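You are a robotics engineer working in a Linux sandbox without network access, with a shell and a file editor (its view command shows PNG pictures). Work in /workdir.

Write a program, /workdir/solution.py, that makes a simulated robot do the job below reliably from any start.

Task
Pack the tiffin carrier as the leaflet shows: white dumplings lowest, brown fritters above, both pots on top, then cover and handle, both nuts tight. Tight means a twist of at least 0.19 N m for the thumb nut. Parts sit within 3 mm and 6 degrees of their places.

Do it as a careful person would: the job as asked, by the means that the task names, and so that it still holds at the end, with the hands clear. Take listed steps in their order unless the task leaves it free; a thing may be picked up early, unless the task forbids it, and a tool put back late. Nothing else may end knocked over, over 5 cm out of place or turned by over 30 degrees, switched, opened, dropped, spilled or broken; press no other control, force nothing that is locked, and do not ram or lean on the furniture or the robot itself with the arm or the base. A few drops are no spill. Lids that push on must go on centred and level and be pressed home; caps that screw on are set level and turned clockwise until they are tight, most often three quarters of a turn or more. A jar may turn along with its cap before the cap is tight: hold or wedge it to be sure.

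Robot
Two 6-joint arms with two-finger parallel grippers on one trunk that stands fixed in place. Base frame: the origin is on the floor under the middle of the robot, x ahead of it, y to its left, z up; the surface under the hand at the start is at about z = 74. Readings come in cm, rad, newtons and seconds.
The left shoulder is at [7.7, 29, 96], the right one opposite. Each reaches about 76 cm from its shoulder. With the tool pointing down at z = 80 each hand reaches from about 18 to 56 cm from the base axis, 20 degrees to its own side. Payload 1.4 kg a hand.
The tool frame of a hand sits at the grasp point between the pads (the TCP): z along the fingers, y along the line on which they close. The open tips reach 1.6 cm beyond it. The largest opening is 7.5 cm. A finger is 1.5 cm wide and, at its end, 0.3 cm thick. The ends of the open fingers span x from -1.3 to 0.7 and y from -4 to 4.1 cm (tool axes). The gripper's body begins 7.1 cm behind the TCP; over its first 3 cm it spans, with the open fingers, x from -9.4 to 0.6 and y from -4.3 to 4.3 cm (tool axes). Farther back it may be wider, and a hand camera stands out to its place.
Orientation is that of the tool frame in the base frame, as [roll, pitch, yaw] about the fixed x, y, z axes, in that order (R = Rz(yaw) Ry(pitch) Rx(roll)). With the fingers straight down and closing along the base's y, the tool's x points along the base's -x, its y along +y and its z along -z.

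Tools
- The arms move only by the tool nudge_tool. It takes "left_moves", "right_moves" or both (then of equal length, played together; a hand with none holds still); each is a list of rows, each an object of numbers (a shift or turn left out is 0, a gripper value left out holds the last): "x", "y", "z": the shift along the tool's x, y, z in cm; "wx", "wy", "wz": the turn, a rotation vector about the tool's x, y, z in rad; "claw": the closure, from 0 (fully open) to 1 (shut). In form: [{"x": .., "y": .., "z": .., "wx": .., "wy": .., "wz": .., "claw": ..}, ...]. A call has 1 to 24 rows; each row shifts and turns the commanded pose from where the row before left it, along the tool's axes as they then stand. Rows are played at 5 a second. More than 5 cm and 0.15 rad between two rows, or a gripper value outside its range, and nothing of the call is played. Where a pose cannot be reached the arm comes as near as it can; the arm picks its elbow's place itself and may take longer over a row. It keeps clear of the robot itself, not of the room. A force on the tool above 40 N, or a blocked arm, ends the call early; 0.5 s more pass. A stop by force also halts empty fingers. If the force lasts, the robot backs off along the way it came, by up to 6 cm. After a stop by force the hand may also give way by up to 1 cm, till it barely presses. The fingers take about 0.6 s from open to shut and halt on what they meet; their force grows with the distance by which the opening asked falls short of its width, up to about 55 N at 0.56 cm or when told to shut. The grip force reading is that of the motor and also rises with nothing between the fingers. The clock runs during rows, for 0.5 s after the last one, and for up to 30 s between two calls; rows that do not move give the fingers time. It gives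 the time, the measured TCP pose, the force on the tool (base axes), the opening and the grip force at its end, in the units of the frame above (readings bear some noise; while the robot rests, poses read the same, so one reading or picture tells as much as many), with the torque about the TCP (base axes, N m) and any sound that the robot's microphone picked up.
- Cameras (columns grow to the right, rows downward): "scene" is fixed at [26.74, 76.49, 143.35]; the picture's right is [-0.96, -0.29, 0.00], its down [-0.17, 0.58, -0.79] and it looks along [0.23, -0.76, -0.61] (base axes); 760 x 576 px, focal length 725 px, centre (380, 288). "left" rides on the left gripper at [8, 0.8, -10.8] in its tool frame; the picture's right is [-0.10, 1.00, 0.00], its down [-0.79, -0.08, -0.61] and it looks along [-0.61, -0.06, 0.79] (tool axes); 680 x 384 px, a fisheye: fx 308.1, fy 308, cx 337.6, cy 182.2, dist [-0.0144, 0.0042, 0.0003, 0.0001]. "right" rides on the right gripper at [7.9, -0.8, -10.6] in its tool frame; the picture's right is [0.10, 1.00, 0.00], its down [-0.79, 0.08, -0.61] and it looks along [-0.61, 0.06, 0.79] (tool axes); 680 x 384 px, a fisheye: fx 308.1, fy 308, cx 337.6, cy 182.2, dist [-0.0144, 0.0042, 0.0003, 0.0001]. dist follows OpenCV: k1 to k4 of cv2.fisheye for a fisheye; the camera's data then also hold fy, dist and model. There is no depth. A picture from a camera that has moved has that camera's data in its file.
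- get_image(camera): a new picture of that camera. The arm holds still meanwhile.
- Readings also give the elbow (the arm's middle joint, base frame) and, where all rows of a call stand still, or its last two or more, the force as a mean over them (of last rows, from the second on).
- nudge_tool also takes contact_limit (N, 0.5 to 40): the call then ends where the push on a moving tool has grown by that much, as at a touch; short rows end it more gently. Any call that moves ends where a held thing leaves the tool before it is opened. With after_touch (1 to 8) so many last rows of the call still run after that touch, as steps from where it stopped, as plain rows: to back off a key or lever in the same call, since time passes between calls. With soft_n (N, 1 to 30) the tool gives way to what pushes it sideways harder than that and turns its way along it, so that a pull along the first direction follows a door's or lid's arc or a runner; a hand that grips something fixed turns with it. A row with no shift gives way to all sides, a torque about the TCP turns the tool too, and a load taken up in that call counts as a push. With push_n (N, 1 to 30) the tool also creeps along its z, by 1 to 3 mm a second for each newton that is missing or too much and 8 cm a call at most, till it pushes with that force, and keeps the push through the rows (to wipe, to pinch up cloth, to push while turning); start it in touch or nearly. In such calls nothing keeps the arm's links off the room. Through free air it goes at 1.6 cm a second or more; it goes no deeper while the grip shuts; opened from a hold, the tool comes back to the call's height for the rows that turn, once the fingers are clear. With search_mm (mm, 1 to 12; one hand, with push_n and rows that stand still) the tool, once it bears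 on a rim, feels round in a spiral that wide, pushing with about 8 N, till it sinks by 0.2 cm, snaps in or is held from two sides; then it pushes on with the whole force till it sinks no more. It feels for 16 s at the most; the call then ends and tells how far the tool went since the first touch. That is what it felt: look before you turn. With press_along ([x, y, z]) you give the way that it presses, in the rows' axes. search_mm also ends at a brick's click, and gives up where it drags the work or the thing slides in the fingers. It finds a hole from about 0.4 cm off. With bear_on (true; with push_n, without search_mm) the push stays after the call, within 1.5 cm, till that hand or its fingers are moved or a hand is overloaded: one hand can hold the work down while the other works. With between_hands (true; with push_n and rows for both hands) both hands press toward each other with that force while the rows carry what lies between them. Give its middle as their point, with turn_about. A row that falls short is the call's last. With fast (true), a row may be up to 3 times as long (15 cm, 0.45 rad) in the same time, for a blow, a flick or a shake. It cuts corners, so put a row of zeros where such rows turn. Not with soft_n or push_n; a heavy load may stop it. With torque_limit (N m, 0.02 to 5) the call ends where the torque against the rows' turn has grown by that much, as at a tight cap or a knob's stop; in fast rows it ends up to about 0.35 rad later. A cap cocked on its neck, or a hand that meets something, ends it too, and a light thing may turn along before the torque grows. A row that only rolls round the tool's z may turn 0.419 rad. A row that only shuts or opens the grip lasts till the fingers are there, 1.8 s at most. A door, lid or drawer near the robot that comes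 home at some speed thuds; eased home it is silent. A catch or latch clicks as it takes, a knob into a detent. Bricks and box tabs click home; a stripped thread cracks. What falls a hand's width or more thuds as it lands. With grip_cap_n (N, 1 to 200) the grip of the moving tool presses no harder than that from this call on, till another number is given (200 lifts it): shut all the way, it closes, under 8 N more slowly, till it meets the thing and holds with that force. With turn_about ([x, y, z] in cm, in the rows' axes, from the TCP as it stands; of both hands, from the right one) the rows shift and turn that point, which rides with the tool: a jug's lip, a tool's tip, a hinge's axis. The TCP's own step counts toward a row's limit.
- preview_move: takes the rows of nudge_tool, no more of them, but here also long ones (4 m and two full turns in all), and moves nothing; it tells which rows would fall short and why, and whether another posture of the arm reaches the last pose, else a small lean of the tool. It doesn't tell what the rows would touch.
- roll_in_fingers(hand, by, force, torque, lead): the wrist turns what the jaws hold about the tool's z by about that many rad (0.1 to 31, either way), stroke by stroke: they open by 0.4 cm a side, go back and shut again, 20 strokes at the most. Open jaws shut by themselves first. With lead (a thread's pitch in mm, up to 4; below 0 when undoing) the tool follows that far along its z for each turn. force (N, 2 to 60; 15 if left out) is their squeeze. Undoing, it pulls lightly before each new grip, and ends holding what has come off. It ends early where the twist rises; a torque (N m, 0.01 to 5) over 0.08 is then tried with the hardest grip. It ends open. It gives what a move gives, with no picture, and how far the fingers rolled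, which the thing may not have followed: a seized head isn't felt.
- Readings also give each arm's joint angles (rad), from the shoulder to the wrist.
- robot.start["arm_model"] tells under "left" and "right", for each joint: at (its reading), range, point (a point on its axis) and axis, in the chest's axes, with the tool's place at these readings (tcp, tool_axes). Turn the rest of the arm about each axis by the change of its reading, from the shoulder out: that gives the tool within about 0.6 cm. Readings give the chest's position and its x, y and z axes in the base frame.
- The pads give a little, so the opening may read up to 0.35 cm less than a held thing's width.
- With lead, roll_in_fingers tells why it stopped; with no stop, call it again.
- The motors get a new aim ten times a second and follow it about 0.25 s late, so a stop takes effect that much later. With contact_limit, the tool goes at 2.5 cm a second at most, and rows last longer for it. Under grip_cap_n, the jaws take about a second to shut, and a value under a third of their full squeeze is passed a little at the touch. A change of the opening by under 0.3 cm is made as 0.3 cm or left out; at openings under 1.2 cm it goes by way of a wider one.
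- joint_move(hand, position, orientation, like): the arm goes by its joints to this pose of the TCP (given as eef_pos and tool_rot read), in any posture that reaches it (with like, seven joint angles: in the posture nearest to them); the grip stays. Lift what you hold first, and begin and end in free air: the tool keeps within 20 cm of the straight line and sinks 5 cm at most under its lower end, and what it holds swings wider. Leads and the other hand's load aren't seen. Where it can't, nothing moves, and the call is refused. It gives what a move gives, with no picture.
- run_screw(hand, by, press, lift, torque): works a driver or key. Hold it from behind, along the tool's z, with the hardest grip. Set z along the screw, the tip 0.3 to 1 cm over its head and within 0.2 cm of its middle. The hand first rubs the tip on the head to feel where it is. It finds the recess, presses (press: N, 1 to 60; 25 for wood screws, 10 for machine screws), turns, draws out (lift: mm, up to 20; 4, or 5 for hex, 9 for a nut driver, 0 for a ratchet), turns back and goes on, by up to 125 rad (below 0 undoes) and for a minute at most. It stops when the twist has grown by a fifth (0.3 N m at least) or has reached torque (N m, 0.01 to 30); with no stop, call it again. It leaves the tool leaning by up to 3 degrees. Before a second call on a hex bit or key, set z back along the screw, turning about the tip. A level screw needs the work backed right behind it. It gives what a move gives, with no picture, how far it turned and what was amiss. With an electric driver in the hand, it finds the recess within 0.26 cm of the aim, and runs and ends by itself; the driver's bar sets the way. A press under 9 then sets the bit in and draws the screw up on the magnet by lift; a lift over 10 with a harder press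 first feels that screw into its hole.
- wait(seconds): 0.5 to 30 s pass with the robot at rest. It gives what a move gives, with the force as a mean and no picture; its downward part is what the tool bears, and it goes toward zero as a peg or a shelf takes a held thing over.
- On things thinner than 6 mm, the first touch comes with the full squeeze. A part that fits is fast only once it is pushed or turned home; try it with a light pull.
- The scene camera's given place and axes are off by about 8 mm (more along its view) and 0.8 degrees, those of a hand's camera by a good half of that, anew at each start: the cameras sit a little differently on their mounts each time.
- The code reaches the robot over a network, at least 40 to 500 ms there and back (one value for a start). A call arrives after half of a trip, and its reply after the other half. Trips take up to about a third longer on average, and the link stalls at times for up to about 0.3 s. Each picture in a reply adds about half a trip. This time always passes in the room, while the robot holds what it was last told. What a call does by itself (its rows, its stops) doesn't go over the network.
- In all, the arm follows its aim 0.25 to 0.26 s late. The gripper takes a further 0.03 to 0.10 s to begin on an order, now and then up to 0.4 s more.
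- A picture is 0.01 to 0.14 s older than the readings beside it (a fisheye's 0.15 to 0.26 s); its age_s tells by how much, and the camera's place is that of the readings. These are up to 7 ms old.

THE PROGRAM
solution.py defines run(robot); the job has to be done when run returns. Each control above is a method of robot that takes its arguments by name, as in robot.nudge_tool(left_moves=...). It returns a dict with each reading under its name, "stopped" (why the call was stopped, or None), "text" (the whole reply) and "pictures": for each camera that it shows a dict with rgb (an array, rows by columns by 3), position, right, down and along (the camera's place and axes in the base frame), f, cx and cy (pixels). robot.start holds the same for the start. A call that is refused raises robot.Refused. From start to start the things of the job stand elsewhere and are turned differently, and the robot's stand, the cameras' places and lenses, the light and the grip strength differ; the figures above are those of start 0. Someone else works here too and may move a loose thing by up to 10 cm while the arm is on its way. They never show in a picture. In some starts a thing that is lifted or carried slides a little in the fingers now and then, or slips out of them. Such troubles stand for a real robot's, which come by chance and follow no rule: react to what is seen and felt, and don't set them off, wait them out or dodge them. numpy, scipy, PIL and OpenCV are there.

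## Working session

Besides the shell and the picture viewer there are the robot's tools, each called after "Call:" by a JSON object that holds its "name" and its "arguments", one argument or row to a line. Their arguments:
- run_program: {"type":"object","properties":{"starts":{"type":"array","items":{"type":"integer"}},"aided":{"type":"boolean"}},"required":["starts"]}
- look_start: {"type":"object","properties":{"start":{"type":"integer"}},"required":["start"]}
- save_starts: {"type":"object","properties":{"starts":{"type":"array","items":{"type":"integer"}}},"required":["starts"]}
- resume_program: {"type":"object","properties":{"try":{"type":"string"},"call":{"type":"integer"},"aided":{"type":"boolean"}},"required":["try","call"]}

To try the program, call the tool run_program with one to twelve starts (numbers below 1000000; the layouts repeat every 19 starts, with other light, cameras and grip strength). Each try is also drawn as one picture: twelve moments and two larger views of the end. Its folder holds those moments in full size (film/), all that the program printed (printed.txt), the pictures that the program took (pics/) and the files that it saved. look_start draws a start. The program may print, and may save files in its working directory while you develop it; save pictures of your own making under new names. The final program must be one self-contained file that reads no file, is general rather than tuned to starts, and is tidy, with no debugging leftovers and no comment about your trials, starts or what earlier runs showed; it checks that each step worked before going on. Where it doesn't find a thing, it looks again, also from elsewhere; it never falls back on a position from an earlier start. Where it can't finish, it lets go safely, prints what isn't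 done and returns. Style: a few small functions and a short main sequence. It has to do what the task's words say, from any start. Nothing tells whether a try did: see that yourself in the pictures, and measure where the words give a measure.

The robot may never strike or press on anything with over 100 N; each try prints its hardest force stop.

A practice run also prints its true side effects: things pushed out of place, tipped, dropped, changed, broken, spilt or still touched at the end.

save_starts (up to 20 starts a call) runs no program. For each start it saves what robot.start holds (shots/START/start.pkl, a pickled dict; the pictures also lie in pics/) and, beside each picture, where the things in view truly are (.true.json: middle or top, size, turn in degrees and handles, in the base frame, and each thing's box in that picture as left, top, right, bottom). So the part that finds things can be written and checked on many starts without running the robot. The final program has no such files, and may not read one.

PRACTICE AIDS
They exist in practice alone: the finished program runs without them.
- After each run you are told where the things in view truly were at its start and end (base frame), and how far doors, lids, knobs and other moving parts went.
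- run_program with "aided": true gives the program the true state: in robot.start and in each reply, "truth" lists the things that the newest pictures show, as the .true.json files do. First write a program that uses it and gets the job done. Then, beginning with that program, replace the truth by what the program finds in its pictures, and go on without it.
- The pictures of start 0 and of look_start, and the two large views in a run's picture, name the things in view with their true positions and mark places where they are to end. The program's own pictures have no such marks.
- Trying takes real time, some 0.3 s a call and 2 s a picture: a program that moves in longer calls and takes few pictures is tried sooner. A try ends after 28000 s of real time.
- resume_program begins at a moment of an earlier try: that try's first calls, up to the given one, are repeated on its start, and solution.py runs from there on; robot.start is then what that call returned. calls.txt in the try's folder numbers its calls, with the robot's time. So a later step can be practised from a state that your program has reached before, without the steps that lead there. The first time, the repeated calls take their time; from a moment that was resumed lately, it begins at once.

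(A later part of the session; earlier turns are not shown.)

```bash
cd /workdir; wc -l src/*.py; ls runs | tail -5; cat tmp/mk.sh; cat tmp/x21.py; echo ----; cat tmp/x20.py; echo ----; cat src/z_exp.py
```

```text
   249 src/a_geometry.py
   216 src/b_edges.py
   116 src/c_calib.py
   145 src/d_arm.py
   266 src/e_plan.py
   178 src/f_find.py
   416 src/g_act.py
   215 src/h_pack.py
   178 src/i_nuts.py
    65 src/m_main.py
    71 src/z_exp.py
  2115 total
044_start5
044_start6
044_start7
044_start9
045_start7
#!/bin/bash
cd /workdir; cat src/[a-y]_*.py src/z_exp.py ${1:+tmp/$1.py} > solution.py; python3 -m py_compile solution.py; rm -rf __pycache__; python3 -m pyflakes solution.py 2>/dev/null | head
RESUME='044_start7/ck8.pkl'
def probe(scene):
    """tighten further in small steps, then undo, reading the torque"""
    for x in (ROD,-ROD):
        study_rods(scene); nut=nut_at(scene,x); axis=np.r_[nut.T[:2,3],scene.carrier.T[2,3]+LUG]
        hand=lambda heading,lean: pose(axis,yawed(heading))@pose([0.2,0,0])@round_grip(0.7,lean)
        arm,lean,low,high=max([(arm,lean,*sweep(scene,arm,lambda h:hand(h,lean),nut,0.7)) for arm in scene.arms for lean in range(40,73,8)],key=lambda o:o[3]-o[2])
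        h0=high-4 if x>0 else low+4; sg=-1 if x>0 else 1
        travel(scene,arm,moved(hand(h0,lean),3*UP)); arm.open(JAWS)
        T,share=search(nut_outline,nut.T,[arm.look()],[0.3,0.3,0.3,0.5,0.5,0.1]); print('nut',T[:3,3]-axis,share)
        if share>.45: axis[:2]=T[:2,3]
        lower(arm,hand(h0,lean)); arm.shut(200); T=arm.T; arm.look(); r=arm.robot.wait(seconds=.5); s=arm.side
        print('PROBE',s,sg,lean,'M0',r[s+'_ft_torque'],r[s+'_finger_force'])
        for a in range(3,min(62,int(high-low-4)),3):
            arm.line(round_about(axis,sg*a)@T); r0=arm.reply; r=arm.robot.wait(seconds=.5); arm.take(r)
            print('P',a,round(sg*wrap(bearing(arm.T[:3,2])-bearing(T[:3,2])),1),arm.T[:3,3]-(round_about(axis,sg*a)@T)[:3,3],r[s+'_wrist_force'],r[s+'_ft_torque'],np.degrees(arm.lag).round(1),wrench(arm,axis+UP))
            if a%12==0: arm.look()
            if abs(r[s+'_ft_torque'][2])>.9: break
        arm.open(JAWS); arm.line(moved(arm.T,3.5*UP))
def wrench(A,p):
    T,P,X=A.chain.links(A.q); tau=A.lag*Chain.STIFFNESS; p=p+T[:3,3]-A.T[:3,3]
    J=np.c_[np.cross(X,p-P)@T[:3,1]/100,X@UP][4:]
    return np.linalg.solve(J,tau[4:]).round(3)
PROBE=probe
----
def probe(scene):
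    """tighten further in small steps, then undo, reading the torque"""
    for x in (ROD,-ROD):
        check_nuts(scene); nut=nut_at(scene,x); axis=np.r_[nut.T[:2,3],scene.carrier.T[2,3]+LUG]
        hand=lambda heading,lean: pose(axis,yawed(heading))@pose([0.2,0,0])@round_grip(0.7,lean)
        arm,lean,low,high=max([(arm,lean,*sweep(scene,arm,lambda h:hand(h,lean),nut,0.7)) for arm in scene.arms for lean in range(40,73,8)],key=lambda o:o[3]-o[2])
        h0=high-4 if x>0 else low+4; sg=-1 if x>0 else 1
        travel(scene,arm,moved(hand(h0,lean),3*UP)); arm.open(JAWS)
        T,share=search(nut_outline,nut.T,[arm.look()],leeway(.3,(.5,.5,.1))); print('nut',T[:3,3]-axis,share)
        if share>.45: axis[:2]=T[:2,3]
        lower(arm,hand(h0,lean)); arm.shut(200); T=arm.T; arm.look(); r=arm.robot.wait(seconds=.5); s=arm.side
        print('PROBE',s,sg,lean,'M0',r[s+'_ft_torque'],r[s+'_finger_force'])
        for a in range(3,min(62,int(high-low-4)),3):
            arm.line(round_about(axis,sg*a)@T); r0=arm.reply; r=arm.robot.wait(seconds=.5); arm.take(r)
            print('P',a,round(sg*wrap(bearing(arm.T[:3,2])-bearing(T[:3,2])),1),arm.T[:3,3]-(round_about(axis,sg*a)@T)[:3,3],r[s+'_wrist_force'],r[s+'_ft_torque'],np.degrees(arm.lag).round(1),wrench(arm,axis+UP))
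            if a%12==0: arm.look()
            if abs(r[s+'_ft_torque'][2])>.9: break
        arm.open(JAWS); arm.line(moved(arm.T,3.5*UP))
def wrench(A,p):
    T,P,X=A.chain.links(A.q); tau=A.lag*Chain.STIFFNESS; p=p+T[:3,3]-A.T[:3,3]
    J=np.c_[np.cross(X,p-P)@T[:3,1]/100,X@UP][4:]
    return np.linalg.solve(J,tau[4:]).round(3)
PROBE=probe
----


import pickle, sys, os, time, traceback
np.set_printoptions(precision=2,suppress=True,linewidth=200)
RESUME=None; PROBE=None; LAST=99
class Spy:
    def __init__(s,robot,n=0): s.r=robot; s.start=robot.start; s.Refused=robot.Refused; s.n=n; s.cmd={}; s.prev=robot.start; s.tr=open('trace.txt','w'); s.last=[]; s.t=0
    def __getattr__(s,k):
        def f(**kw):
            try: r=getattr(s.r,k)(**kw)
            except s.Refused as e: s.n+=1; print('   REFUSED',s.n,k,str(e)[:200]); raise
            s.n+=1; s.last=r.get('truth') or []; s.t=r.get('t',s.t)
            if k=='nudge_tool':
                for side in ('left','right'):
                    if side+'_moves' in kw:
                        C=s.cmd.get(side); C=read_pose(s.prev if 'left_eef_pos' in s.prev else r,side) if C is None else C
                        for w in kw[side+'_moves']: C=C@step(np.array([w.get(a,0.) for a in('x','y','z','wx','wy','wz')]))
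                        if r.get('stopped'): C=read_pose(r,side)
                        s.cmd[side]=C; P=read_pose(r,side)
                        print(s.n,r['t'],'/'.join(sys._getframe(i).f_code.co_name for i in (2,3,4)),side[0],len(kw[side+'_moves']),P[:3,3],'lag',P[:3,3]-C[:3,3],np.degrees(rotvec(P[:3,:3]@C[:3,:3].T)).round(1),'F',r[side+'_wrist_force'],'M',r[side+'_ft_torque'],'w',r[side+'_gripper_width'],r[side+'_finger_force'],file=s.tr,flush=True)
            if k=='joint_move':
                side=kw['hand']; C=pose(kw['position'],Rotation.from_euler('xyz',kw['orientation']).as_matrix()); s.cmd[side]=C; P=read_pose(r,side)
                print(s.n,r['t'],'anchor',side[0],P[:3,3],'lag',P[:3,3]-C[:3,3],np.degrees(rotvec(P[:3,:3]@C[:3,:3].T)).round(1),file=s.tr,flush=True)
            if 'left_eef_pos' in r: s.prev=r
            for l in r.get('text','').split('\n'):
                if l and not l.startswith(('t:','left_','right_','chest','right joints','left joints')) and k!='get_image': print('   TEXT',s.n,l[:260])
            return r
        return f
_look=Arm.look
def look(A):
    v=_look(A); tag=sys._getframe(1).f_code.co_name; R=A.robot
    with open('views.pkl','ab') as f: pickle.dump(dict(n=R.n,side=A.side,bent=v.bent,opening=v.opening,chain=dict(A.chain.__dict__),tag=tag,truth=R.last,things=[(t.kind.name,t.T) for t in SC[0].things]),f)
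    if tag!='tour': print('snap',R.n,R.t,tag,A.side[0],A.T[:3,3].round(1),A.width,*[f"{t['name'][:4]}{t['name'][-2:]}{t['centre']}y{t['yaw']:.0f}t{t['tilt']}".replace(' ','') for t in R.last if norm(np.array(t['centre'])-A.T[:3,3])<11 and not (tag in('study_rods','turn_nut') and t['name'][:4] in('rice','unni','chut'))])
    return v
Arm.look=look; SC=[]
KINDS={k.name:k for k in (CARRIER,FOUR,TWO,COVER,HANDLE,DUMPLING,FRITTER,POT,NUT)}
def dump(scene):
    T=scene.things; code=lambda h: None if h is None else h.side if isinstance(h,Arm) else T.index(h)
    return dict(things=[(t.kind.name,t.local,code(t.holder)) for t in T],floor=scene.floor,leaflet=scene.leaflet,
                arms=[dict(side=A.side,aimed=A.aimed,swing=A.swing,q=A.q,width=A.width,chain=dict(A.chain.__dict__)) for A in scene.arms])
def load(D,robot):
    sc=_Scene.__new__(_Scene); arms=[]
    for d in D['arms']:
        A=Arm.__new__(Arm); A.__dict__.update(d); A.chain=Chain.__new__(Chain); A.chain.__dict__.update(d['chain']); A.robot=robot; A.balks=[]; arms.append(A)
    sc.arms=sc.left,sc.right=tuple(arms); sc.floor,sc.leaflet,sc.aside,sc.troubles=D['floor'],D['leaflet'],0,(Trouble,robot.Refused)
    sc.things=[Thing(KINDS[n],T) for n,T,h in D['things']]
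    for t,(n,T,h) in zip(sc.things,D['things']): t.holder=None if h is None else getattr(sc,h) if isinstance(h,str) else sc.things[h]
    sc.carrier=[t for t in sc.things if t.kind is CARRIER][0]; return sc
def checkpoint(scene,k):
    R=scene.left.robot; R.wait(seconds=.5); k+=DONE[0]
    pickle.dump(dump(scene)|dict(n=R.n,k=k),open(f'ck{k}.pkl','wb')); print(f'==== step {k} done, call {R.n} t {R.t} cpu {time.process_time():.0f} wall {time.time()-T0:.0f}')
    if k==1: print('things',[(t.kind.name[:5],t.T[:3,3].round(1).tolist(),round(tilt(t.T))) for t in scene.things])
_Scene=Scene; _run=run; DONE=[0]; _persist=persist
def persist(scene,name,action,*d):
    def act(*a):
        try: action(*a)
        except Trouble as e: print('   from','/'.join(f.name for f in traceback.extract_tb(e.__traceback__)[1:]),'call',scene.left.robot.n); raise
    return _persist(scene,name,act,*d)
def run(robot):
    global Scene,T0
    so=sys.stdout; sys.stdout=open('out.txt','w',buffering=1); T0=time.time()
    try:
        if RESUME:
            D=pickle.load(open('/workdir/runs/'+RESUME,'rb')); spy=Spy(robot,D['n']); sc=load(D,spy); DONE[0]=D['k']
            for A in sc.arms: A.take(robot.start); spy.cmd[A.side]=A.chain.fk(A.aimed)
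        else: spy=Spy(robot); sc=_Scene(spy)
        STEPS[:]=STEPS[DONE[0]:LAST]+([('probe',PROBE)] if PROBE else [])
        SC.append(sc); Scene=lambda r:sc; _run(spy)
    except Exception: traceback.print_exc(file=sys.stdout)
    sys.stdout.close(); sys.stdout=so
    L=open('out.txt').read().split('\n'); print(sum(l.startswith('Trouble') for l in L),'troubles;',L[-2][:150])
```

```bash
cd /workdir; cat src/i_nuts.py src/m_main.py
```

```text
# ---------------------------------------------------------------- the nuts

TWIST = 0.3     # N m asked of the wrist for a tight nut, with a margin for the joints' friction
JAWS = 3.7      # the opening between two strokes


def sweep(scene, arm, hand, nut, limit=1.0):
    """The widest range of headings through which hand(heading) can be turned round a nut."""
    points = scene.obstacles(nut)
    high = points[points[:, 2] > scene.carrier.T[2, 3] + LUG + 0.3]
    radial, runs = arm.heading(hand(0)[:3, 3]), [[]]
    for heading in radial + np.arange(-64, 65, 4):
        T = hand(heading)
        if strain(arm, T) < limit and min(hand_room(arm, T, points) - 0.5, hand_room(arm, T, high, JAWS)) > 0.8:
            runs[-1].append(heading)
        else:
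            runs.append([])
    run = max(runs, key=len) or [radial]
    return run[0], run[-1]


def start_nut(scene, nut, x):
    """Slides a held nut onto the tip of the rod at x, and gives it a first twist."""
    arm, carrier = nut.holder, scene.carrier

    def hand(height, heading):
        grip = inv(nut.local)
        return pose(apply(carrier.T, [x, 0, TIPS + height]), yawed(heading - bearing(grip[:3, 2]))) @ grip

    def height():
        print('   nut at',(apply(inv(carrier.T), nut.T[:3, 3])-[x,0,TIPS]).round(2),'lag',np.degrees(arm.lag).round(1))  #D
        return nut.T[2, 3] - carrier.T[2, 3] - TIPS

    def sight_line(heading):
        """The line along which the rod is seen from a heading: its normal and its offset."""
        arm.line(*[hand(1.2, a) for a in heading + np.linspace(wrap(bearing(arm.T[:3, 2]) - heading), 0, 9)[1:]])
        arm.settle(hand(1, heading), 0.2, 2, 0.3)
        view = check_hold(arm, nut)
        if not sight_stack(scene, view, 0.25, 0.6):
            raise Trouble("the carrier is not where it was expected")
        sight_rods(scene, view, [(0.08, 0.1)])
        rod = apply(carrier.T, [x, 0, 0])
        normal = unit(np.cross(UP, rod - view.T[:3, 3]))
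        return np.r_[normal, normal @ rod]

    low, high = sweep(scene, arm, lambda heading: hand(-0.6, heading), nut)
    if high - low < 12:
        raise Trouble("the nut has turned in the fingers")
    travel(scene, arm, hand(2.5, low))
    for attempt in range(3):
        lines = np.array([sight_line(low), sight_line(high)])
        normals, misses = lines[:, :3], lines[:, 3] - lines[:, :3] @ apply(carrier.T, [x, 0, 0])
        print('   crossing',low,high,misses)  #D
        carrier.put(moved(carrier.T, np.linalg.solve(normals.T @ normals + 0.1 * np.eye(3), normals.T @ misses)))
        arm.line(hand(0.45, high), lag=arm.lag)
        arm.settle(hand(0.3, high), 0.06, 6, 0.1)
        lag = arm.lag
        height()  #D
        arm.line(hand(-0.5, high), lag=lag + arm.push(1), pace=0.2)
        for radius in (0.2, 0.35, 0.5):
            if height() > -0.35:
                wiggle(arm, hand(-0.5, high), nut.T[:3, 3], radius, lag + arm.push(1.5))
        if height() < -0.35:
            check_hold(arm, nut)
            if norm(nut.T[:2, 3] - apply(carrier.T, [x, 0, 0])[:2]) < 0.45 and height() < -0.3 and tilt(nut.T) < 8:
                axis = nut.T[:3, 3]
                nut.put(carrier.T @ pose([x, 0, TIPS - 0.6]), carrier)
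                arm.bear(0)
                twist_once(arm, axis, high - low, 2)
                return arm.line(moved(arm.T, 3 * UP))
        arm.line(hand(1.2, high))
    raise Trouble("the nut does not go onto its rod")


def place_nut(scene, x):
    """Puts a nut on the rod at x."""
    def place_costs(arm, part):
        """Only grips count in which the camera sees the rod, and the hand can be turned round it."""
        cost = hand_costs(scene, arm, part, tip, NUT.grips, JAWS, (0, 2))
        for k, grip in enumerate(NUT.grips[0]):
            lean = np.degrees(np.arctan2(-grip[2, 0], -grip[2, 2]))
            low, high = sweep(scene, arm, lambda a: pose(tip[:3, 3], yawed(a)) @ grip, part) if 30 < lean < 70 else (0, 0)
            cost[:, k] += 30 / (high - low - 24) if high - low > 24 else np.inf
        return cost

    tip = scene.carrier.T @ pose([x, 0, TIPS - 0.6])
    start_nut(scene, bring(scene, nearest_loose(scene, NUT), place_costs), x)


def nut_at(scene, x):
    return next((nut for nut in scene.on(scene.carrier, NUT) if nut.local[0, 3] * x > 0), None)


def twist_once(arm, axis, degrees, push=0.5):
    """Turns the gripped nut clockwise and lets go of it; tells whether it took the full twist."""
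    grip, tight = arm.T, False
    axis[:2] -= grip[:2, 1] * (grip[:3, 1] @ (axis + UP - grip[:3, 3]))
    try:
        arm.line(*[round_about(axis, -a) @ grip for a in np.linspace(0, degrees, 9)[1:]], lag=arm.push(push), torque_limit=TWIST)
    except Trouble as stop:
        if "torque" not in str(stop):
            raise
        tight = True
    planes = np.array([grip[:3, 1], arm.T[:3, 1]])
    turned = wrap(bearing(grip[:3, 2]) - bearing(arm.T[:3, 2]))
    r=arm.reply; print('   stroke',arm.robot.n,axis,round(turned,1),tight,'F',r[arm.side+'_wrist_force'],'M',r[arm.side+'_ft_torque'],'g',r[arm.side+'_finger_force'],arm.width,np.degrees(arm.lag).round(1))  #D
    if turned > 30:     # the axis lies in the fingers' middle plane, both before and after
        axis[:2] += 0.7 * np.linalg.solve(planes[:, :2], (planes * ([grip[:3, 3], arm.T[:3, 3]] - axis - UP)).sum(1))
    arm.open(JAWS)
    return turned, tight


def turn_nut(scene, nut):
    """Turns a nut clockwise, stroke by stroke, till it is tight. Returns the degrees turned, and whether it is."""
    carrier = scene.carrier
    axis = np.r_[nut.T[:2, 3], carrier.T[2, 3] + LUG + 0.1]

    def hand(heading, lean):
        return pose(axis, yawed(heading)) @ pose([0.2, 0, 0]) @ round_grip(0.7, lean)

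    options = [(arm, lean, *sweep(scene, arm, lambda heading: hand(heading, lean), nut, 0.7))
               for arm in scene.arms for lean in range(40, 73, 8)]
    arm, lean, low, high = max(options, key=lambda option: option[3] - option[2])
    print('   strokes',arm.side,lean,low,high)  #D
    if high - low < 20:
        raise Trouble("the nut is out of reach")
    travel(scene, arm, moved(hand(high, lean), 3 * UP))
    arm.open(JAWS)
    T, share = search(nut_outline, nut.T, [arm.look()], leeway(0.3, (3, 3, 0.1)))
    print('   nut seen',T[:3,3]-axis,round(tilt(T),1),round(share,2))  #D
    if share > 0.45:
        axis[:2] = T[:2, 3]
    lower(arm, hand(high, lean))
    total, stops = 0, 0
    while total < 8 * 360 and stops < 2:
        if total:
            arm.line(*[hand(heading, lean) for heading in np.linspace(bearing(arm.T[:3, 2]), high, 9)[1:]])
            arm.settle(hand(high, lean), 0.25, 2, 0.1)
        arm.shut(40)
        if not gripped(arm, NUT):
            raise Trouble("the fingers missed the nut")
        turned, tight = twist_once(arm, axis, high - low)
        total, stops = total + max(turned, 1), (stops + 1 if turned < 25 else 1) * tight
    arm.line(moved(arm.T, 3.5 * UP))
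    carrier.put(moved(carrier.T, np.r_[axis[:2] - nut.T[:2, 3], 0] / 2))
    return total, stops > 0


def check_nuts(scene):
    """Finds how high on their rods the nuts sit, and forgets those that are not there."""
    view, carrier = face_carrier(scene, LUG), scene.carrier
    if not (sight_stack(scene, view, 0.4, 2) or sight_stack(scene, view, 1.5, 6)):
        raise Trouble("the carrier is not where it was expected")
    for nut in scene.on(carrier, NUT):
        place = carrier.T @ pose([nut.local[0, 3], 0, LUG + 0.3])
        T, share = search(nut_outline, place, [view], leeway((0.08, 0.08, 0.35), (3, 3, 0.1)))
        print('   nut on',nut.local[0,3],twist(inv(place)@T)*[1,1,1,57,57,57]+[0,0,.3,0,0,0],round(share,2))  #D
        if share < 0.4:
            scene.things.remove(nut)
            raise Trouble("a nut is not on its rod")
        nut.put(moved(place, (T[2, 3] - place[2, 3]) * UP), carrier)


def fasten(scene):
    """Puts both nuts on, runs them down, and tightens them in turn till neither turns any more."""
    firm = 0
    for x in (ROD, -ROD) * 6:
        check_nuts(scene)
        if firm >= 3 and all(nut.local[2, 3] < LUG + 0.25 for nut in scene.on(scene.carrier, NUT)):
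            return
        if not nut_at(scene, x):
            place_nut(scene, x)
        total, tight = turn_nut(scene, nut_at(scene, x))
        firm = firm + 1 if tight and total < 50 else int(tight)
        print('  visit',x,round(total),tight,firm)  #D
    raise Trouble("the nuts do not get tight")


# ---------------------------------------------------------------- the job

STEPS = [("finding the parts", survey),
         ("the lowest tier", stack, FOUR, 0.8), ("the dumplings", fill, DUMPLING),
         ("the middle tier", stack, FOUR, 5.35), ("the fritters", fill, FRITTER),
         ("the top tier", stack, TWO, 9.9), ("the pots", fill, POT),
         ("the cover", stack, COVER, 14.5), ("the handle", stack, HANDLE, 15.25), ("the nuts", fasten)]


def free_hands(scene):
    """Sets down what the hands hold, and lifts them clear."""
    for arm in sorted(scene.arms, key=lambda arm: bool(scene.held(arm))):
        arm.rest()
        part = scene.held(arm)
        if part and gripped(arm, part.kind) and depth_on_rods(scene, part) < 0.8:
            with suppress(Trouble):
                arm.line(moved(arm.T, np.clip(96 - arm.T[2, 3], 0, 2) * UP))
            put_away(scene, part)
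            continue
        if part:
            part.put(part.T)
        arm.bear(0)
        arm.open(min(arm.width + 1.2, 7.5))
        with suppress(Trouble):
            arm.line(moved(arm.T, np.clip(99 - arm.T[2, 3], 0, 4.5) * UP))


def recover(scene, attempt):
    """Frees the hands and looks for everything anew, each time from somewhat different places."""
    free_hands(scene)
    scene.aside = (0, 0, 4, -4)[attempt % 4] if scene.carrier else (0, 5, -5)[attempt % 3]
    if scene.carrier:
        views = tour(scene, OVERVIEW)
        find_carrier(scene, views)
        take_stock(scene, views)


def persist(scene, name, action, *details):
    """Tries a step until it has worked; tells whether it has."""
    for attempt in range(8):
        try:
            if attempt:
                recover(scene, attempt)
            action(scene, *details)
            return True
        except scene.troubles as trouble:
            print(f"Trouble with {name}: {trouble}.")
    return False


def withdraw(scene):
    free_hands(scene)
    for arm in scene.arms:
        park(scene, arm)


def run(robot):
    scene, steps = Scene(robot), list(STEPS)
    while steps and persist(scene, *steps[0]):
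        checkpoint(scene, len(STEPS) - len(steps) + 1)  #D
        steps.pop(0)
    persist(scene, "taking the hands away", withdraw)
    print("Not done: " + ", ".join(step[0] for step in steps) + "." if steps else "The carrier is packed.")
```

```bash
cd /workdir; (echo "RESUME='045_start7/ck9.pkl'"; cat tmp/x20.py) > tmp/x22.py; bash tmp/mk.sh x22; cat src/d_arm.py src/g_act.py
```

```text
# ---------------------------------------------------------------- moving an arm

class Trouble(Exception):
    """A step did not work; it may be tried again."""


def between(A, B, share):
    return A @ step(twist(inv(A) @ B) * share)


class Arm:
    """An arm that is moved by the true pose of its grasp point."""

    def __init__(self, robot, side):
        self.robot, self.side, self.chain = robot, side, Chain(robot.start, side)
        self.swing = self.chain.at[0]
        self.take(robot.start)
        self.aimed, self.balks = self.q, []     # its command, and places where it fell short

    def take(self, reply):
        angles = np.array(reply[self.side + "_joint angles"])[Chain.JOINTS]
        q = self.chain.ik(read_pose(reply, self.side), angles)
        self.q = angles if q is None else q
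        self.swing = np.clip(self.swing, self.q[0] - Chain.PLAY, self.q[0] + Chain.PLAY)
        self.width, self.squeeze = reply[self.side + "_gripper_width"], reply[self.side + "_finger_force"]
        self.reply = reply  #D

    @property
    def bent(self):
        return np.r_[self.swing, (self.q + self.chain.sag(self.q))[1:]]

    @property
    def T(self):
        return self.chain.hand(self.bent)

    @property
    def lag(self):
        """How far the motors trail their command, by friction or by what the hand touches."""
        return self.aimed + self.chain.droop(self.q) - self.q

    def heading(self, p):
        return bearing(p - self.chain.base)

    def at(self, p, lean, turn=0, roll=0):
        return pose(p, aim(self.heading(p) + turn, lean, roll))

    def motors(self, T, near=None):
        """The motor angles for a pose, which is drawn in if it lies just beyond the arm's reach."""
        for back in (0, 0.4, 0.8, 1.4, 2, 3, 4.5):
            q = self.chain.motors(moved(T, -back * toward(self.heading(T[:3, 3]))), near)
            if q is not None:
                return q
        raise Trouble(f"the {self.side} arm does not reach {T[:3, 3].round(1)}")

    def send(self, rows, **options):
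        reply = self.robot.nudge_tool(**{self.side + "_moves": rows}, **options)
        self.take(reply)
        if reply["stopped"]:
            self.aimed = self.q
            raise Trouble(reply["stopped"])
        if "out of reach" in reply["text"]:
            self.aimed = self.q - self.chain.droop(self.q)
            self.balks.append(self.T[:3, 3])
            self.anchor()
            raise Trouble(f"the {self.side} arm fell short")

    def play(self, angles, pace, **options):
        """Commands motor angles one after the other, with straight rows between them."""
        command, rows = self.chain.fk(self.aimed), []
        for A, B in zip([self.aimed] + angles, angles):
            A, B = self.chain.fk(A), self.chain.fk(B)
            way = twist(inv(A) @ B)
            n = int(max(norm(way[:3]) / pace, norm(way[3:]) / 0.14)) + 1
            for k in range(1, n + 1):
                row = twist(inv(command) @ between(A, B, k / n))
                row = np.r_[row[:3].round(2), row[3:].round(4)]
                command = command @ step(row)
                rows.append(dict(zip(("x", "y", "z", "wx", "wy", "wz"), row.tolist())))
        self.aimed = angles[-1]
        for k in range(0, len(rows), 24):
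            self.send(rows[k:k + 24], **options)

    def go(self, T, pace=4.5):
        """Swings to a pose by the joints, eased in and out."""
        q = self.motors(T)
        fine = np.linspace(self.aimed, q - self.chain.droop(q), 13)
        poses = [self.chain.fk(q) for q in fine]
        steps = np.array([twist(inv(A) @ B) for A, B in zip(poses, poses[1:])])
        way = np.r_[0, np.cumsum(np.maximum(norm(steps[:, :3]) / pace, norm(steps[:, 3:]) / 0.135) + 1e-6)]
        shares = np.linspace(0, 1, int(1.35 * way[-1]) + 4)[1:]
        shares = way[-1] * (0.4 * shares + 0.3 * (1 - np.cos(np.pi * shares)))
        self.play(list(np.array([np.interp(shares, way, q) for q in fine.T]).T), 4.8)

    def anchor(self):
        """Gives the command once more as a whole pose, since rows only add to it and their errors pile up."""
        T = self.chain.fk(self.aimed)
        with suppress(self.robot.Refused):
            self.take(self.robot.joint_move(hand=self.side, position=T[:3, 3].tolist(),
                                            orientation=Rotation.from_matrix(T[:3, :3]).as_euler("xyz").tolist(),
                                            like=np.insert(self.aimed, 2, 0).tolist()))

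    def line(self, *stops, lag=0, pace=1.5, **options):
        """Moves through poses in straight lines, with the command ahead by a lag."""
        offset = self.q - self.bent + self.chain.sag(self.bent)
        angles = [self.motors(T, self.q) + offset for T in stops]
        self.play([q - self.chain.droop(q) + lag for q in angles], pace, **options)

    def settle(self, T, within=0.08, tries=5, play=0.15):
        """Works off what friction leaves between the hand and T; the height may be off by some play."""
        for _ in range(tries):
            goal = moved(T, UP * np.clip(self.T[2, 3] - T[2, 3], -play, play))
            miss = twist(inv(self.T) @ goal)
            if max(norm(miss[:3]), 8 * norm(miss[3:])) < within:
                break
            self.line(goal, lag=np.clip(self.lag, -0.025, 0.025))

    def bear(self, mass, centre=np.zeros(3)):
        """Takes up a load, or gives it off, where the hand is."""
        change, self.chain.mass, self.chain.centre = abs(mass - self.chain.mass), mass, centre
        if change > 0.03:
            self.play([self.q - self.chain.droop(self.q)], 0.8)

    def push(self, force):
        """The lag with which the hand presses straight down on its load."""
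        return self.chain.droop(self.q, force / 9.81)

    def open(self, width):
        self.send([{"claw": float(np.clip(1 - width / 7.5, 0, 1))}])

    def shut(self, force, width=0.0):
        self.send([{"claw": 1 - width / 7.5}], grip_cap_n=force)

    def rest(self):
        for _ in range(4):
            before = self.q
            self.take(self.robot.wait(seconds=0.5))
            if abs(self.q - before).max() < 0.002:
                break

    def look(self):
        self.rest()
        picture = self.robot.get_image(camera=self.side)["pictures"][self.side]
        return View(picture, self.chain, self.bent, self.width)


# ---------------------------------------------------------------- getting about

def travel(scene, arm, T):
    """Takes the hand, and what it holds, to T by a way that keeps clear."""
    load, other = scene.held(arm), scene.other(arm)
    if not scene.held(other) and (other.T[1, 3] - T[1, 3]) * np.sign(other.chain.base[1]) < 18 \
            and norm(other.T[:3, 3] - parking(other)[:3, 3]) > 5:
        park(scene, other)
    obstacles = np.r_[scene.obstacles(load), apply(other.T, HAND)]
    tree = cKDTree(obstacles)
    corners = np.array([[0, 0, 0], [0, 0, -18], [9, 0, -10], [0, 10, 3], [0, -10, 3], [-10, 0, 3]])

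    def room(hand):
        near = obstacles[tree.query_ball_point(apply(hand, [0, 0, -8]), 20)]
        cloud = apply(hand @ load.local, load.kind.cloud[::2]) if load else hand[None, :3, 3]
        return min(hand_room(arm, hand, near, arm.width), clearance(scene, hand, arm.width),
                   tree.query(cloud, distance_upper_bound=6)[0].min(), cloud[:, 2].min() - TABLE)

    def apart(A, B):
        return norm(apply(A, corners) - apply(B, corners)).max()

    def spare(angles, worst):
        """The least room beyond what is needed; near the ends less is needed."""
        least = 9
        for a, b in zip([arm.q] + angles, angles):
            for q in np.linspace(a, b, 3 + int(apart(arm.chain.hand(a), arm.chain.hand(b)) / 1.2))[1:]:
                hand = arm.chain.hand(q + arm.chain.sag(q))
                least = min(least, room(hand) - min([4] + [r - 0.4 + 0.25 * apart(hand, end) for end, r in ends]))
                if least < worst:
                    return least
        return least

    def lifted(hand, rise, back):
        return moved(hand, rise * UP - back * toward(arm.heading(hand[:3, 3])))

    ends, goal, way = [(end, room(end)) for end in (arm.T, T)], arm.motors(T), (-99, [])
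    for rise, back in ((0, 0), (4, 0), (4, 5), (8, 0), (8, 6), (13, 4), (13, 12), (4, 14), (18, 8), (18, 16), (24, 14)):
        first, last = lifted(arm.T, rise, back), lifted(T, rise, back)
        for stops in ([first], [last], [first, last], [first, lifted(T, rise / 3, back / 3)],
                      [lifted(arm.T, rise / 3, back / 3), last]) if rise else ([],):
            angles = [arm.chain.motors(stop) for stop in stops] + [goal] if way[0] < 0 else [None]
            if all(q is not None for q in angles):
                way = max(way, (spare(angles, way[0]), stops), key=lambda w: w[0])
    if way[0] < 0: print('   travel spare',round(way[0],1),len(way[1]),arm.side,arm.T[:3,3],T[:3,3])  #D
    for stop in way[1] + [T]:
        arm.go(stop, 3 if load or way[0] < 0 else 4.5)
    arm.anchor()


def parking(arm):
    return arm.at([24, 1.45 * arm.chain.base[1], 100], 15)


def park(scene, arm):
    travel(scene, arm, parking(arm))


def lower(arm, T, within=0.1):
    """Comes down onto T from straight above."""
    arm.line(moved(T, 1.2 * UP))
    arm.settle(moved(T, 1.2 * UP), 0.15, 2, 0.4)
    arm.line(moved(T, 0.45 * UP), lag=arm.lag)
    arm.settle(moved(T, 0.35 * UP), within, 4, 0.2)
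    arm.line(T, lag=arm.lag)
    arm.settle(T, 1.5 * within, 3, 0.1)


def round_about(p, degrees):
    return pose(p, yawed(degrees)) @ pose(-p)


def wiggle(arm, T, about, radius, lag):
    """Circles round T in a widening and closing spiral, and turns a little about a point."""
    arm.line(*[moved(round_about(about, 5 * radius * np.sin(4 * np.pi * s)) @ T, radius * np.sin(np.pi * s) * toward(1000 * s))
               for s in np.linspace(0, 1, 23)[1:]], lag=lag)


# ---------------------------------------------------------------- looking

# Where a hand stands to look about: x, y toward its own side, z, lean, turn toward its own side, roll.
OVERVIEW = [(27, 8, 100, 0, 0, 0), (27, 32, 100, 0, 0, 0), (42, 32, 100, 12, 0, 0), (50, 44, 101, 22, 0, 0),
            (54, 26, 101, 28, 0, 0), (42, 8, 100, 15, 0, 0)]
LEAFLET_VIEWS = [(50, 10, 98, 30, -10, 0), (52, 0, 98, 45, 0, 0), (55, 5, 98, 60, 25, 0), (50, 5, 98, 40, -30, 0),
                 (50, 10, 99, 30, 0, 90), (55, 0, 99, 55, 0, 60), (55, 0, 99, 55, 0, -60), (50, 10, 99, 30, 0, -90)]


def tour(scene, stations):
    """Pictures from both hands at some stations."""
    views, aside = [], scene.aside
    for arm, side in ((scene.right, -1), (scene.left, 1)):
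        park(scene, scene.other(arm))
        arm.open(7.5)
        for k, (x, y, z, lean, turn, roll) in enumerate(stations):
            T = arm.at([x, side * y - 5 + aside, z], lean, side * turn + 2 * aside, roll)
            if arm.chain.motors(moved(T, -2 * toward(arm.heading(T[:3, 3])))) is not None:
                arm.go(T) if k else travel(scene, arm, T)
                views.append(arm.look())
    return views


def survey(scene):
    """Calibrates both hands' cameras on the leaflet, and finds everything."""
    for arm in scene.arms:
        arm.chain.errors, arm.chain.level = np.zeros(15), np.eye(4)
    scene.things, views = [], tour(scene, OVERVIEW + LEAFLET_VIEWS)
    marks = Landmarks()
    marks.learn(views)
    marks.adjust(views, [50, 30, 20, 10, 5, 3, 2, 1, 1, 0.7, 0.7, 0.7])
    for arm in scene.arms:
        arm.chain.white = marks.paper(arm.chain)
    merit, carrier = max(sightings(views, CARRIER, 5, TABLE), key=lambda found: found[0], default=(0, None))
    if merit < 0.85:
        raise Trouble("the carrier was not found")
    level = pose([*carrier.T[:2, 3], TABLE], yawed(wrap(bearing(carrier.T[:3, 0]) + 90, 180) - 90))
    T = carrier.T @ pose(R=yawed(180 * (level[:3, 0] @ carrier.T[:3, 0] < 0)))
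    for arm in scene.arms:
        arm.chain.level = level @ inv(T)
    for view in views:
        view.update()
    carrier.put(level)
    points = apply(scene.left.chain.level, marks.points)
    scene.leaflet = points[cKDTree(points).query(points, 5)[0][:, -1] < 2][::3]
    scene.carrier, scene.things, scene.floor = carrier, [carrier], floor_map(views)
    take_stock(scene, views)


def gaze(scene, part, unlike=None):
    """A close picture of a thing from the handiest place, or from one unlike another view's."""
    point, obstacles, options = part.middle, scene.obstacles(part), []
    far = obstacles[norm(obstacles - point) > 6] - point
    for arm in scene.arms:
        for heading in arm.heading(point) + np.arange(-60, 61, 15):
            for rise, lean, away in ((65, 3, 19), (55, 13, 19), (45, 23, 19), (35, 33, 19), (45, 32, 22), (35, 42, 25)):
                sight, R = aim(heading, 90 - rise)[:, 2], aim(heading, lean)
                hand = pose(point - (away + part.kind.radius) * sight - R @ arm.chain.camera[:3, 3], R)
                cost = strain(arm, hand) + abs(lean - 13) / 40 + away / 10 + norm(arm.T[:3, 3] - hand[:3, 3]) / 100
                cost += 3 * ((far @ sight < 0) & (norm(np.cross(far, sight)) < 2.5)).any()
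                cost += 2 * (unlike is not None and sight @ unit(point - unlike.T[:3, 3]) > 0.85)
                options.append((cost if hand_room(arm, hand, obstacles, 7.5) > 2.5 else np.inf, arm, hand))
    cost, arm, hand = min(options, key=lambda option: option[0])
    if np.isinf(cost):
        raise Trouble(f"the {part.kind.name} cannot be looked at")
    travel(scene, arm, hand)
    arm.open(7.5)
    return arm.look()


def examine(scene, part):
    """Finds from close by how a loose thing lies."""
    first = gaze(scene, part)
    guess = pose(part.middle - part.kind.height / 2 * UP, yawed(bearing(part.T[:3, 0])))
    T, share = size_up(part.kind, guess, [first, gaze(scene, part, first)])
    print('   examine',part.kind.name,T[:3,3],round(tilt(T)),round(bearing(T[:3,2])),round(share,2))  #D
    if share < 0.5:
        raise Trouble(f"the {part.kind.name} is not where it was")
    part.put(T)


TIER_SPREAD = leeway((0.3, 0.3, 0.2), (0.7, 0.7, 0.5))


def refit(thing, views, spread, least=0.45):
    T, share = search(thing.kind.outline, thing.T, views, spread)
    print('   refit',thing.kind.name,T[:3,3],'by',twist(inv(thing.T)@T)*[1,1,1,57,57,57],round(share,2))  #D
    if share < least:
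        raise Trouble(f"the {thing.kind.name} is not where it was expected")
    thing.put(T, thing.holder)


def bare_rods(scene, eye, others):
    """Those stretches of the rods' edges that neither the stack nor some other parts hide."""
    o = rods_outline(eye)
    for part in scene.stack()[1:] + others:
        kind = part.kind
        lug = 1.3, kind.under - 0.1, kind.under + 0.5
        for x, cylinder in (0, (kind.radius + 0.15, 0, kind.height)), (ROD, lug), (-ROD, lug):
            frame = inv(part.T @ pose([x, 0, 0])) @ scene.carrier.T
            o = o[in_sight(apply(frame, o[:, :3]), apply(frame, eye), *cylinder)]
    return o


def sight_rods(scene, view, spreads, *others):
    """Measures where the rods are, with ever wider spreads in cm and degrees; tells whether they were seen."""
    carrier = scene.carrier
    for k, (shift, turn) in enumerate(spreads):
        T, share = search(lambda eye: bare_rods(scene, eye, list(others)), carrier.T, [view],
                          leeway((shift, shift, 0.01), (0.05, 0.05, turn)), 0.8, 8 + int(30 * shift))
        print('   rods by',twist(inv(carrier.T)@T)*[1,1,1,57,57,57],round(share,2),len(trace(lambda eye: bare_rods(scene, eye, list(others)),T,view,2)[0]),round(bearing(T[:3,0]),1))  #D
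        if share > 0.55:
            carrier.put(T)
            return True
    return False


def sight_stack(scene, view, shift, turn):
    """Measures where the carrier stands by its rods and its topmost part; tells whether they were seen."""
    carrier, top = scene.carrier, scene.stack()[-1]
    T, share = search(lambda eye: np.r_[bare_rods(scene, eye, []), placed(inv(carrier.T) @ top.T, top.kind.outline, eye)],
                      carrier.T, [view], leeway((shift, shift, 0.15), (0.05, 0.05, turn)), 0.7, 8 + int(30 * shift))
    print('   stack by',twist(inv(carrier.T)@T)*[1,1,1,57,57,57],round(share,2),round(bearing(T[:3,0]),1))  #D
    if share > 0.45:
        carrier.put(pose([*T[:2, 3], np.clip(T[2, 3], TABLE - 0.3, TABLE + 0.3)], yawed(bearing(T[:3, 0]))))
    return share > 0.45


def face_carrier(scene, height):
    """A picture from in front of the carrier, looking down on a height over its foot."""
    arm, heading = scene.right, wrap(bearing(scene.carrier.T[:3, 1]), 180)
    travel(scene, arm, pose(scene.carrier.T[:3, 3] + max(height + 8, 19.5) * UP - 5.5 * toward(heading), aim(heading, 30)))
    return arm.look()


# ---------------------------------------------------------------- taking and leaving

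def gripped(arm, kind):
    return max(kind.width - 0.7, 0.08) < arm.width < kind.width + 0.45 and arm.squeeze > 0.8


def slips(part, size):
    """The ways in which a held part may have slid and turned between the pads."""
    hand = inv(part.local)
    x, y, z = hand[:3, :3].T
    axle = (BAR, toward(0)) if part.kind is HANDLE else (0 * UP, UP)
    return np.c_[leeway(0.08, 0.4 if part.kind is HANDLE else 1.2), np.r_[size * x, 0, 0, 0], np.r_[size * z, 0, 0, 0],
                 hinge(apply(hand, [0, 0, 0.8]), y, 12 * size), hinge(*axle, 12 * size * part.kind.lugged)]


def check_hold(arm, part):
    """Finds how a part sits in the hand, and returns the picture. A ball only has to be there."""
    kind, view = part.kind, arm.look()
    if not gripped(arm, kind):
        raise Trouble(f"the {kind.name} is not in the hand")
    if kind.soft:
        return view
    if kind is HANDLE:      # the pads set its bar square
        part.local = pose(R=yawed(-wrap(bearing(part.local[:3, 0]), 180))) @ part.local

    def near(guess, size, tries):
        found = search(kind.outline, guess, [view], slips(part, size), 0.8, tries)
        return by_lugs(kind.outline, found[0], [view], 16) if kind.radius == 7 else found

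    T, share = near(part.T, 0.4 if kind.lugged else 0.2, 24)
    for pivot in (0, 10, -10, 20, -20, 30, -30, 40, -40, 0):
        if share < (0.65 if pivot else 0.8):
            other = near(arm.T @ pose(R=rot([0, np.radians(pivot), 0])) @ part.local if pivot else T, 0.4, 8 if pivot else 24)
            T, share = other if other[1] > share + 0.05 + abs(pivot) / 300 else (T, share)
    print('   hold',kind.name,arm.width,T[:3,3],round(tilt(T),1),'by',twist(inv(part.T)@T)*[1,1,1,57,57,57],round(share,2))  #D
    if share < 0.4:
        raise Trouble(f"the {kind.name} sits oddly in the hand")
    part.put(T, arm)
    return view


def above_ground(scene, hand, opening):
    return moved(hand, max(0.2 - clearance(scene, hand, opening), 0) * UP)


def confirm(scene, part, view):
    """Fits a thing that is about to be taken to a picture; tells whether it was near where it was expected."""
    before = part.middle
    if isinstance(part.holder, Thing):
        refit(part.holder, [view], TIER_SPREAD, 0.35)
    elif part.holder:
        refit(part, [view], leeway(0.5, (4, 4, 3)), 0.4)
    else:
        try:
            refit(part, [view], leeway((0.3, 0.3, 0.15), 0.1 if part.kind.soft else 1.5), 0.5)
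        except Trouble:
            examine(scene, part)
            return False
        if part.kind.soft and norm(part.middle - before) < 0.8:     # one picture tells little of a ball's distance
            ray = unit(part.middle - view.T[:3, 3])
            part.put(moved(part.T, ray * (ray @ (before - part.middle))))
    return bool(part.holder) or norm(part.middle - before) < 1.2


def pick(scene, arm, part, grip):
    """Takes a thing from where it lies or from the other hand; tells whether it lay as expected."""
    kind, giver, opening = part.kind, part.holder, gape(part)
    travel(scene, arm, hover(part.T @ grip))
    arm.open(opening)
    if not confirm(scene, part, arm.look()):
        return False
    lower(arm, above_ground(scene, part.T @ grip, opening))
    arm.shut(kind.force, (kind.width - 0.35) * kind.soft)
    if not gripped(arm, kind):
        raise Trouble(f"the fingers missed the {kind.name}")
    T = part.T
    part.put(moved(T, -arm.T[:3, 1] * (arm.T[:3, 1] @ (T @ grip - arm.T)[:3, 3])), arm)
    arm.bear(kind.mass, part.local[:3, 3])
    if isinstance(giver, Arm):
        giver.bear(0)
        giver.open(2.4)
        giver.line(moved(giver.T @ pose([0, 0, -3]), 3.5 * UP))
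    else:
        arm.line(moved(arm.T, max(4, depth_on_rods(scene, part) + 1.5) * UP))
    check_hold(arm, part)
    return True


def depth_on_rods(scene, part):
    """How far a part's lugs are below the rods' tips, if it is between the rods."""
    x, y, z = apply(inv(scene.carrier.T), part.T[:3, 3])
    return TIPS - z - part.kind.under if part.kind.lugged and np.hypot(x, y) < 3 else 0


def let_go(part, holder=None):
    arm = part.holder
    part.put(part.T, holder)
    arm.bear(0)
    arm.open(max(part.kind.width + 0.8, 1.4))
    arm.line(moved(arm.T, 4.5 * UP))


def holding(scene, part, T, rises=(0, 4)):
    """The cheapest way to hold a part at T in its present grip: the cost, and the turn about its axis."""
    turns = TURNS[::36 if part.kind.lugged else 1]
    cost = hand_costs(scene, part.holder, part, T, turns @ inv(part.local), part.kind.width + 0.7, rises)
    return cost.min(), turns[cost.argmin()]


def set_down(scene, part, places):
    """Leaves a held part at the best of some places."""
    arm = part.holder
    cost, turn, T = min(((*holding(scene, part, T), T) for T in places), key=lambda o: o[0], default=(np.inf, 0, 0))
    if np.isinf(cost):
        raise Trouble(f"there is no place to leave the {part.kind.name}")
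    travel(scene, arm, moved(T @ turn @ inv(part.local), 3.5 * UP))
    check_hold(arm, part)
    lower(arm, above_ground(scene, moved(T @ turn @ inv(part.local), 0.05 * UP), part.kind.width + 0.8), 0.25)
    let_go(part)


def put_away(scene, part):
    """Leaves a held part upright if its grip allows that, else just as it hangs in the hand."""
    try:
        set_down(scene, part, sum(resting(scene, part), []))
    except Trouble:
        arm, foot = part.holder, np.r_[part.middle[:2], part.cloud[:, 2].min()]
        hands = np.array([pose(spot) @ turn @ moved(arm.T, -foot) for spot in free_spots(scene, part) for turn in TURNS[::3]])
        hands = np.array([above_ground(scene, hand, arm.width + 0.8) for hand in hands]).reshape(-1, 4, 4)
        cost = strain(arm, hands) + 9 * (hand_room(arm, hands, scene.obstacles(part)) < 0.5)
        if np.isinf(cost.min(initial=np.inf)):
            raise
        travel(scene, arm, moved(hands[cost.argmin()], 3.5 * UP))
        lower(arm, hands[cost.argmin()], 0.25)
        let_go(part)


def resting(scene, part):
    """Poses in which a part may be left: upright, and a nut also on its side or upside down."""
    spots, others = [pose(spot) for spot in free_spots(scene, part)], cKDTree(scene.obstacles(part))
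    upright = [spot @ turn for spot in spots for turn in TURNS[:36 if part.kind.lugged else 1:6]]
    yield [T for T in upright if others.query(apply(T, part.kind.cloud))[0].min() > 1]
    if part.kind is NUT:
        on_side = pose(1.29 * UP, rot([0, np.pi / 2, 0])) @ pose(-1.03 * UP)
        yield [spot @ turn @ on_side for spot in spots[:3] for turn in TURNS[::6]]
        yield [spot @ pose(1.6 * UP, rot([0, np.pi, 0])) for spot in spots[:5]]


def shift(scene, part, gets, puts, limit):
    """Leaves a thing where it can be taken better, if that costs less than a limit. A nut may need several such moves."""
    kind = part.kind
    for places in resting(scene, part):
        options = []
        for T in places:
            there = {arm: reach_costs(scene, arm, T @ kind.grips, gape(part)) for arm in scene.arms}
            later = min((there[arm] + puts[arm]).min() for arm in scene.arms)
            options += [(alike(kind, there[arm]) + later, arm, T) for arm in scene.arms]
        for cost, arm, T in sorted(options, key=lambda option: (gets[option[1]] + option[0]).min())[:12]:
            cost = cost + gets[arm]
            if cost.min() < limit:
                cost += alike(kind, hand_costs(scene, arm, part, T, kind.grips, gape(part)))
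            if cost.min() < limit:
                print('   shift',arm.side,round(cost.min(),1),best(cost),T[:3,3],round(tilt(T)),round(bearing(T[:3,2])))  #D
                if pick(scene, arm, part, kind.grips[best(cost)]):
                    set_down(scene, part, [T])
                return True
        puts = {arm: reduce(np.minimum, [o[0] for o in options if o[1] is arm], np.inf) for arm in scene.arms}
    return False


def nearest_loose(scene, kind):
    if not scene.on(None, kind):
        raise Trouble(f"a {kind.name} was not found")
    return min(scene.on(None, kind), key=lambda t: norm(t.middle - scene.right.chain.base) - 99 * depth_on_rods(scene, t))


def bring(scene, part, place_costs):
    """Gets a thing into a hand, in a grip that suits its place."""
    kind = part.kind
    puts = {arm: alike(kind, place_costs(arm, part)) for arm in scene.arms}
    for _ in range(7):
        if kind is NUT:
            examine(scene, part)
        gets = {arm: hand_costs(scene, arm, part, part.T, kind.grips, gape(part)) for arm in scene.arms}
        arm = min(scene.arms, key=lambda arm: (gets[arm] + puts[arm]).min())
        cost = gets[arm] + puts[arm]
        meet = meeting(scene, kind, gets[scene.left], puts[scene.right]) if kind in WELLS else [np.inf]
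        print('  bring',kind.name,part.T[:3,3],arm.side,round(cost.min(),1),np.array(best(cost)),*[np.round([gets[a].min(),puts[a].min()],1) for a in scene.arms],'meet',round(meet[0],1))  #D
        if meet[0] < cost.min():
            if pick(scene, scene.left, part, meet[1]):
                travel(scene, scene.left, meet[3] @ inv(part.local))
                check_hold(scene.left, part)
                pick(scene, scene.right, part, meet[2])
                park(scene, scene.left)
                return part
        elif cost.min() > 4 and shift(scene, part, gets, puts, cost.min() - 1.5):
            continue
        elif np.isinf(cost.min()):
            raise Trouble(f"the {kind.name} is out of reach")
        elif pick(scene, arm, part, kind.grips[best(cost)]):
            return part
    raise Trouble(f"the {kind.name} could not be taken")
```

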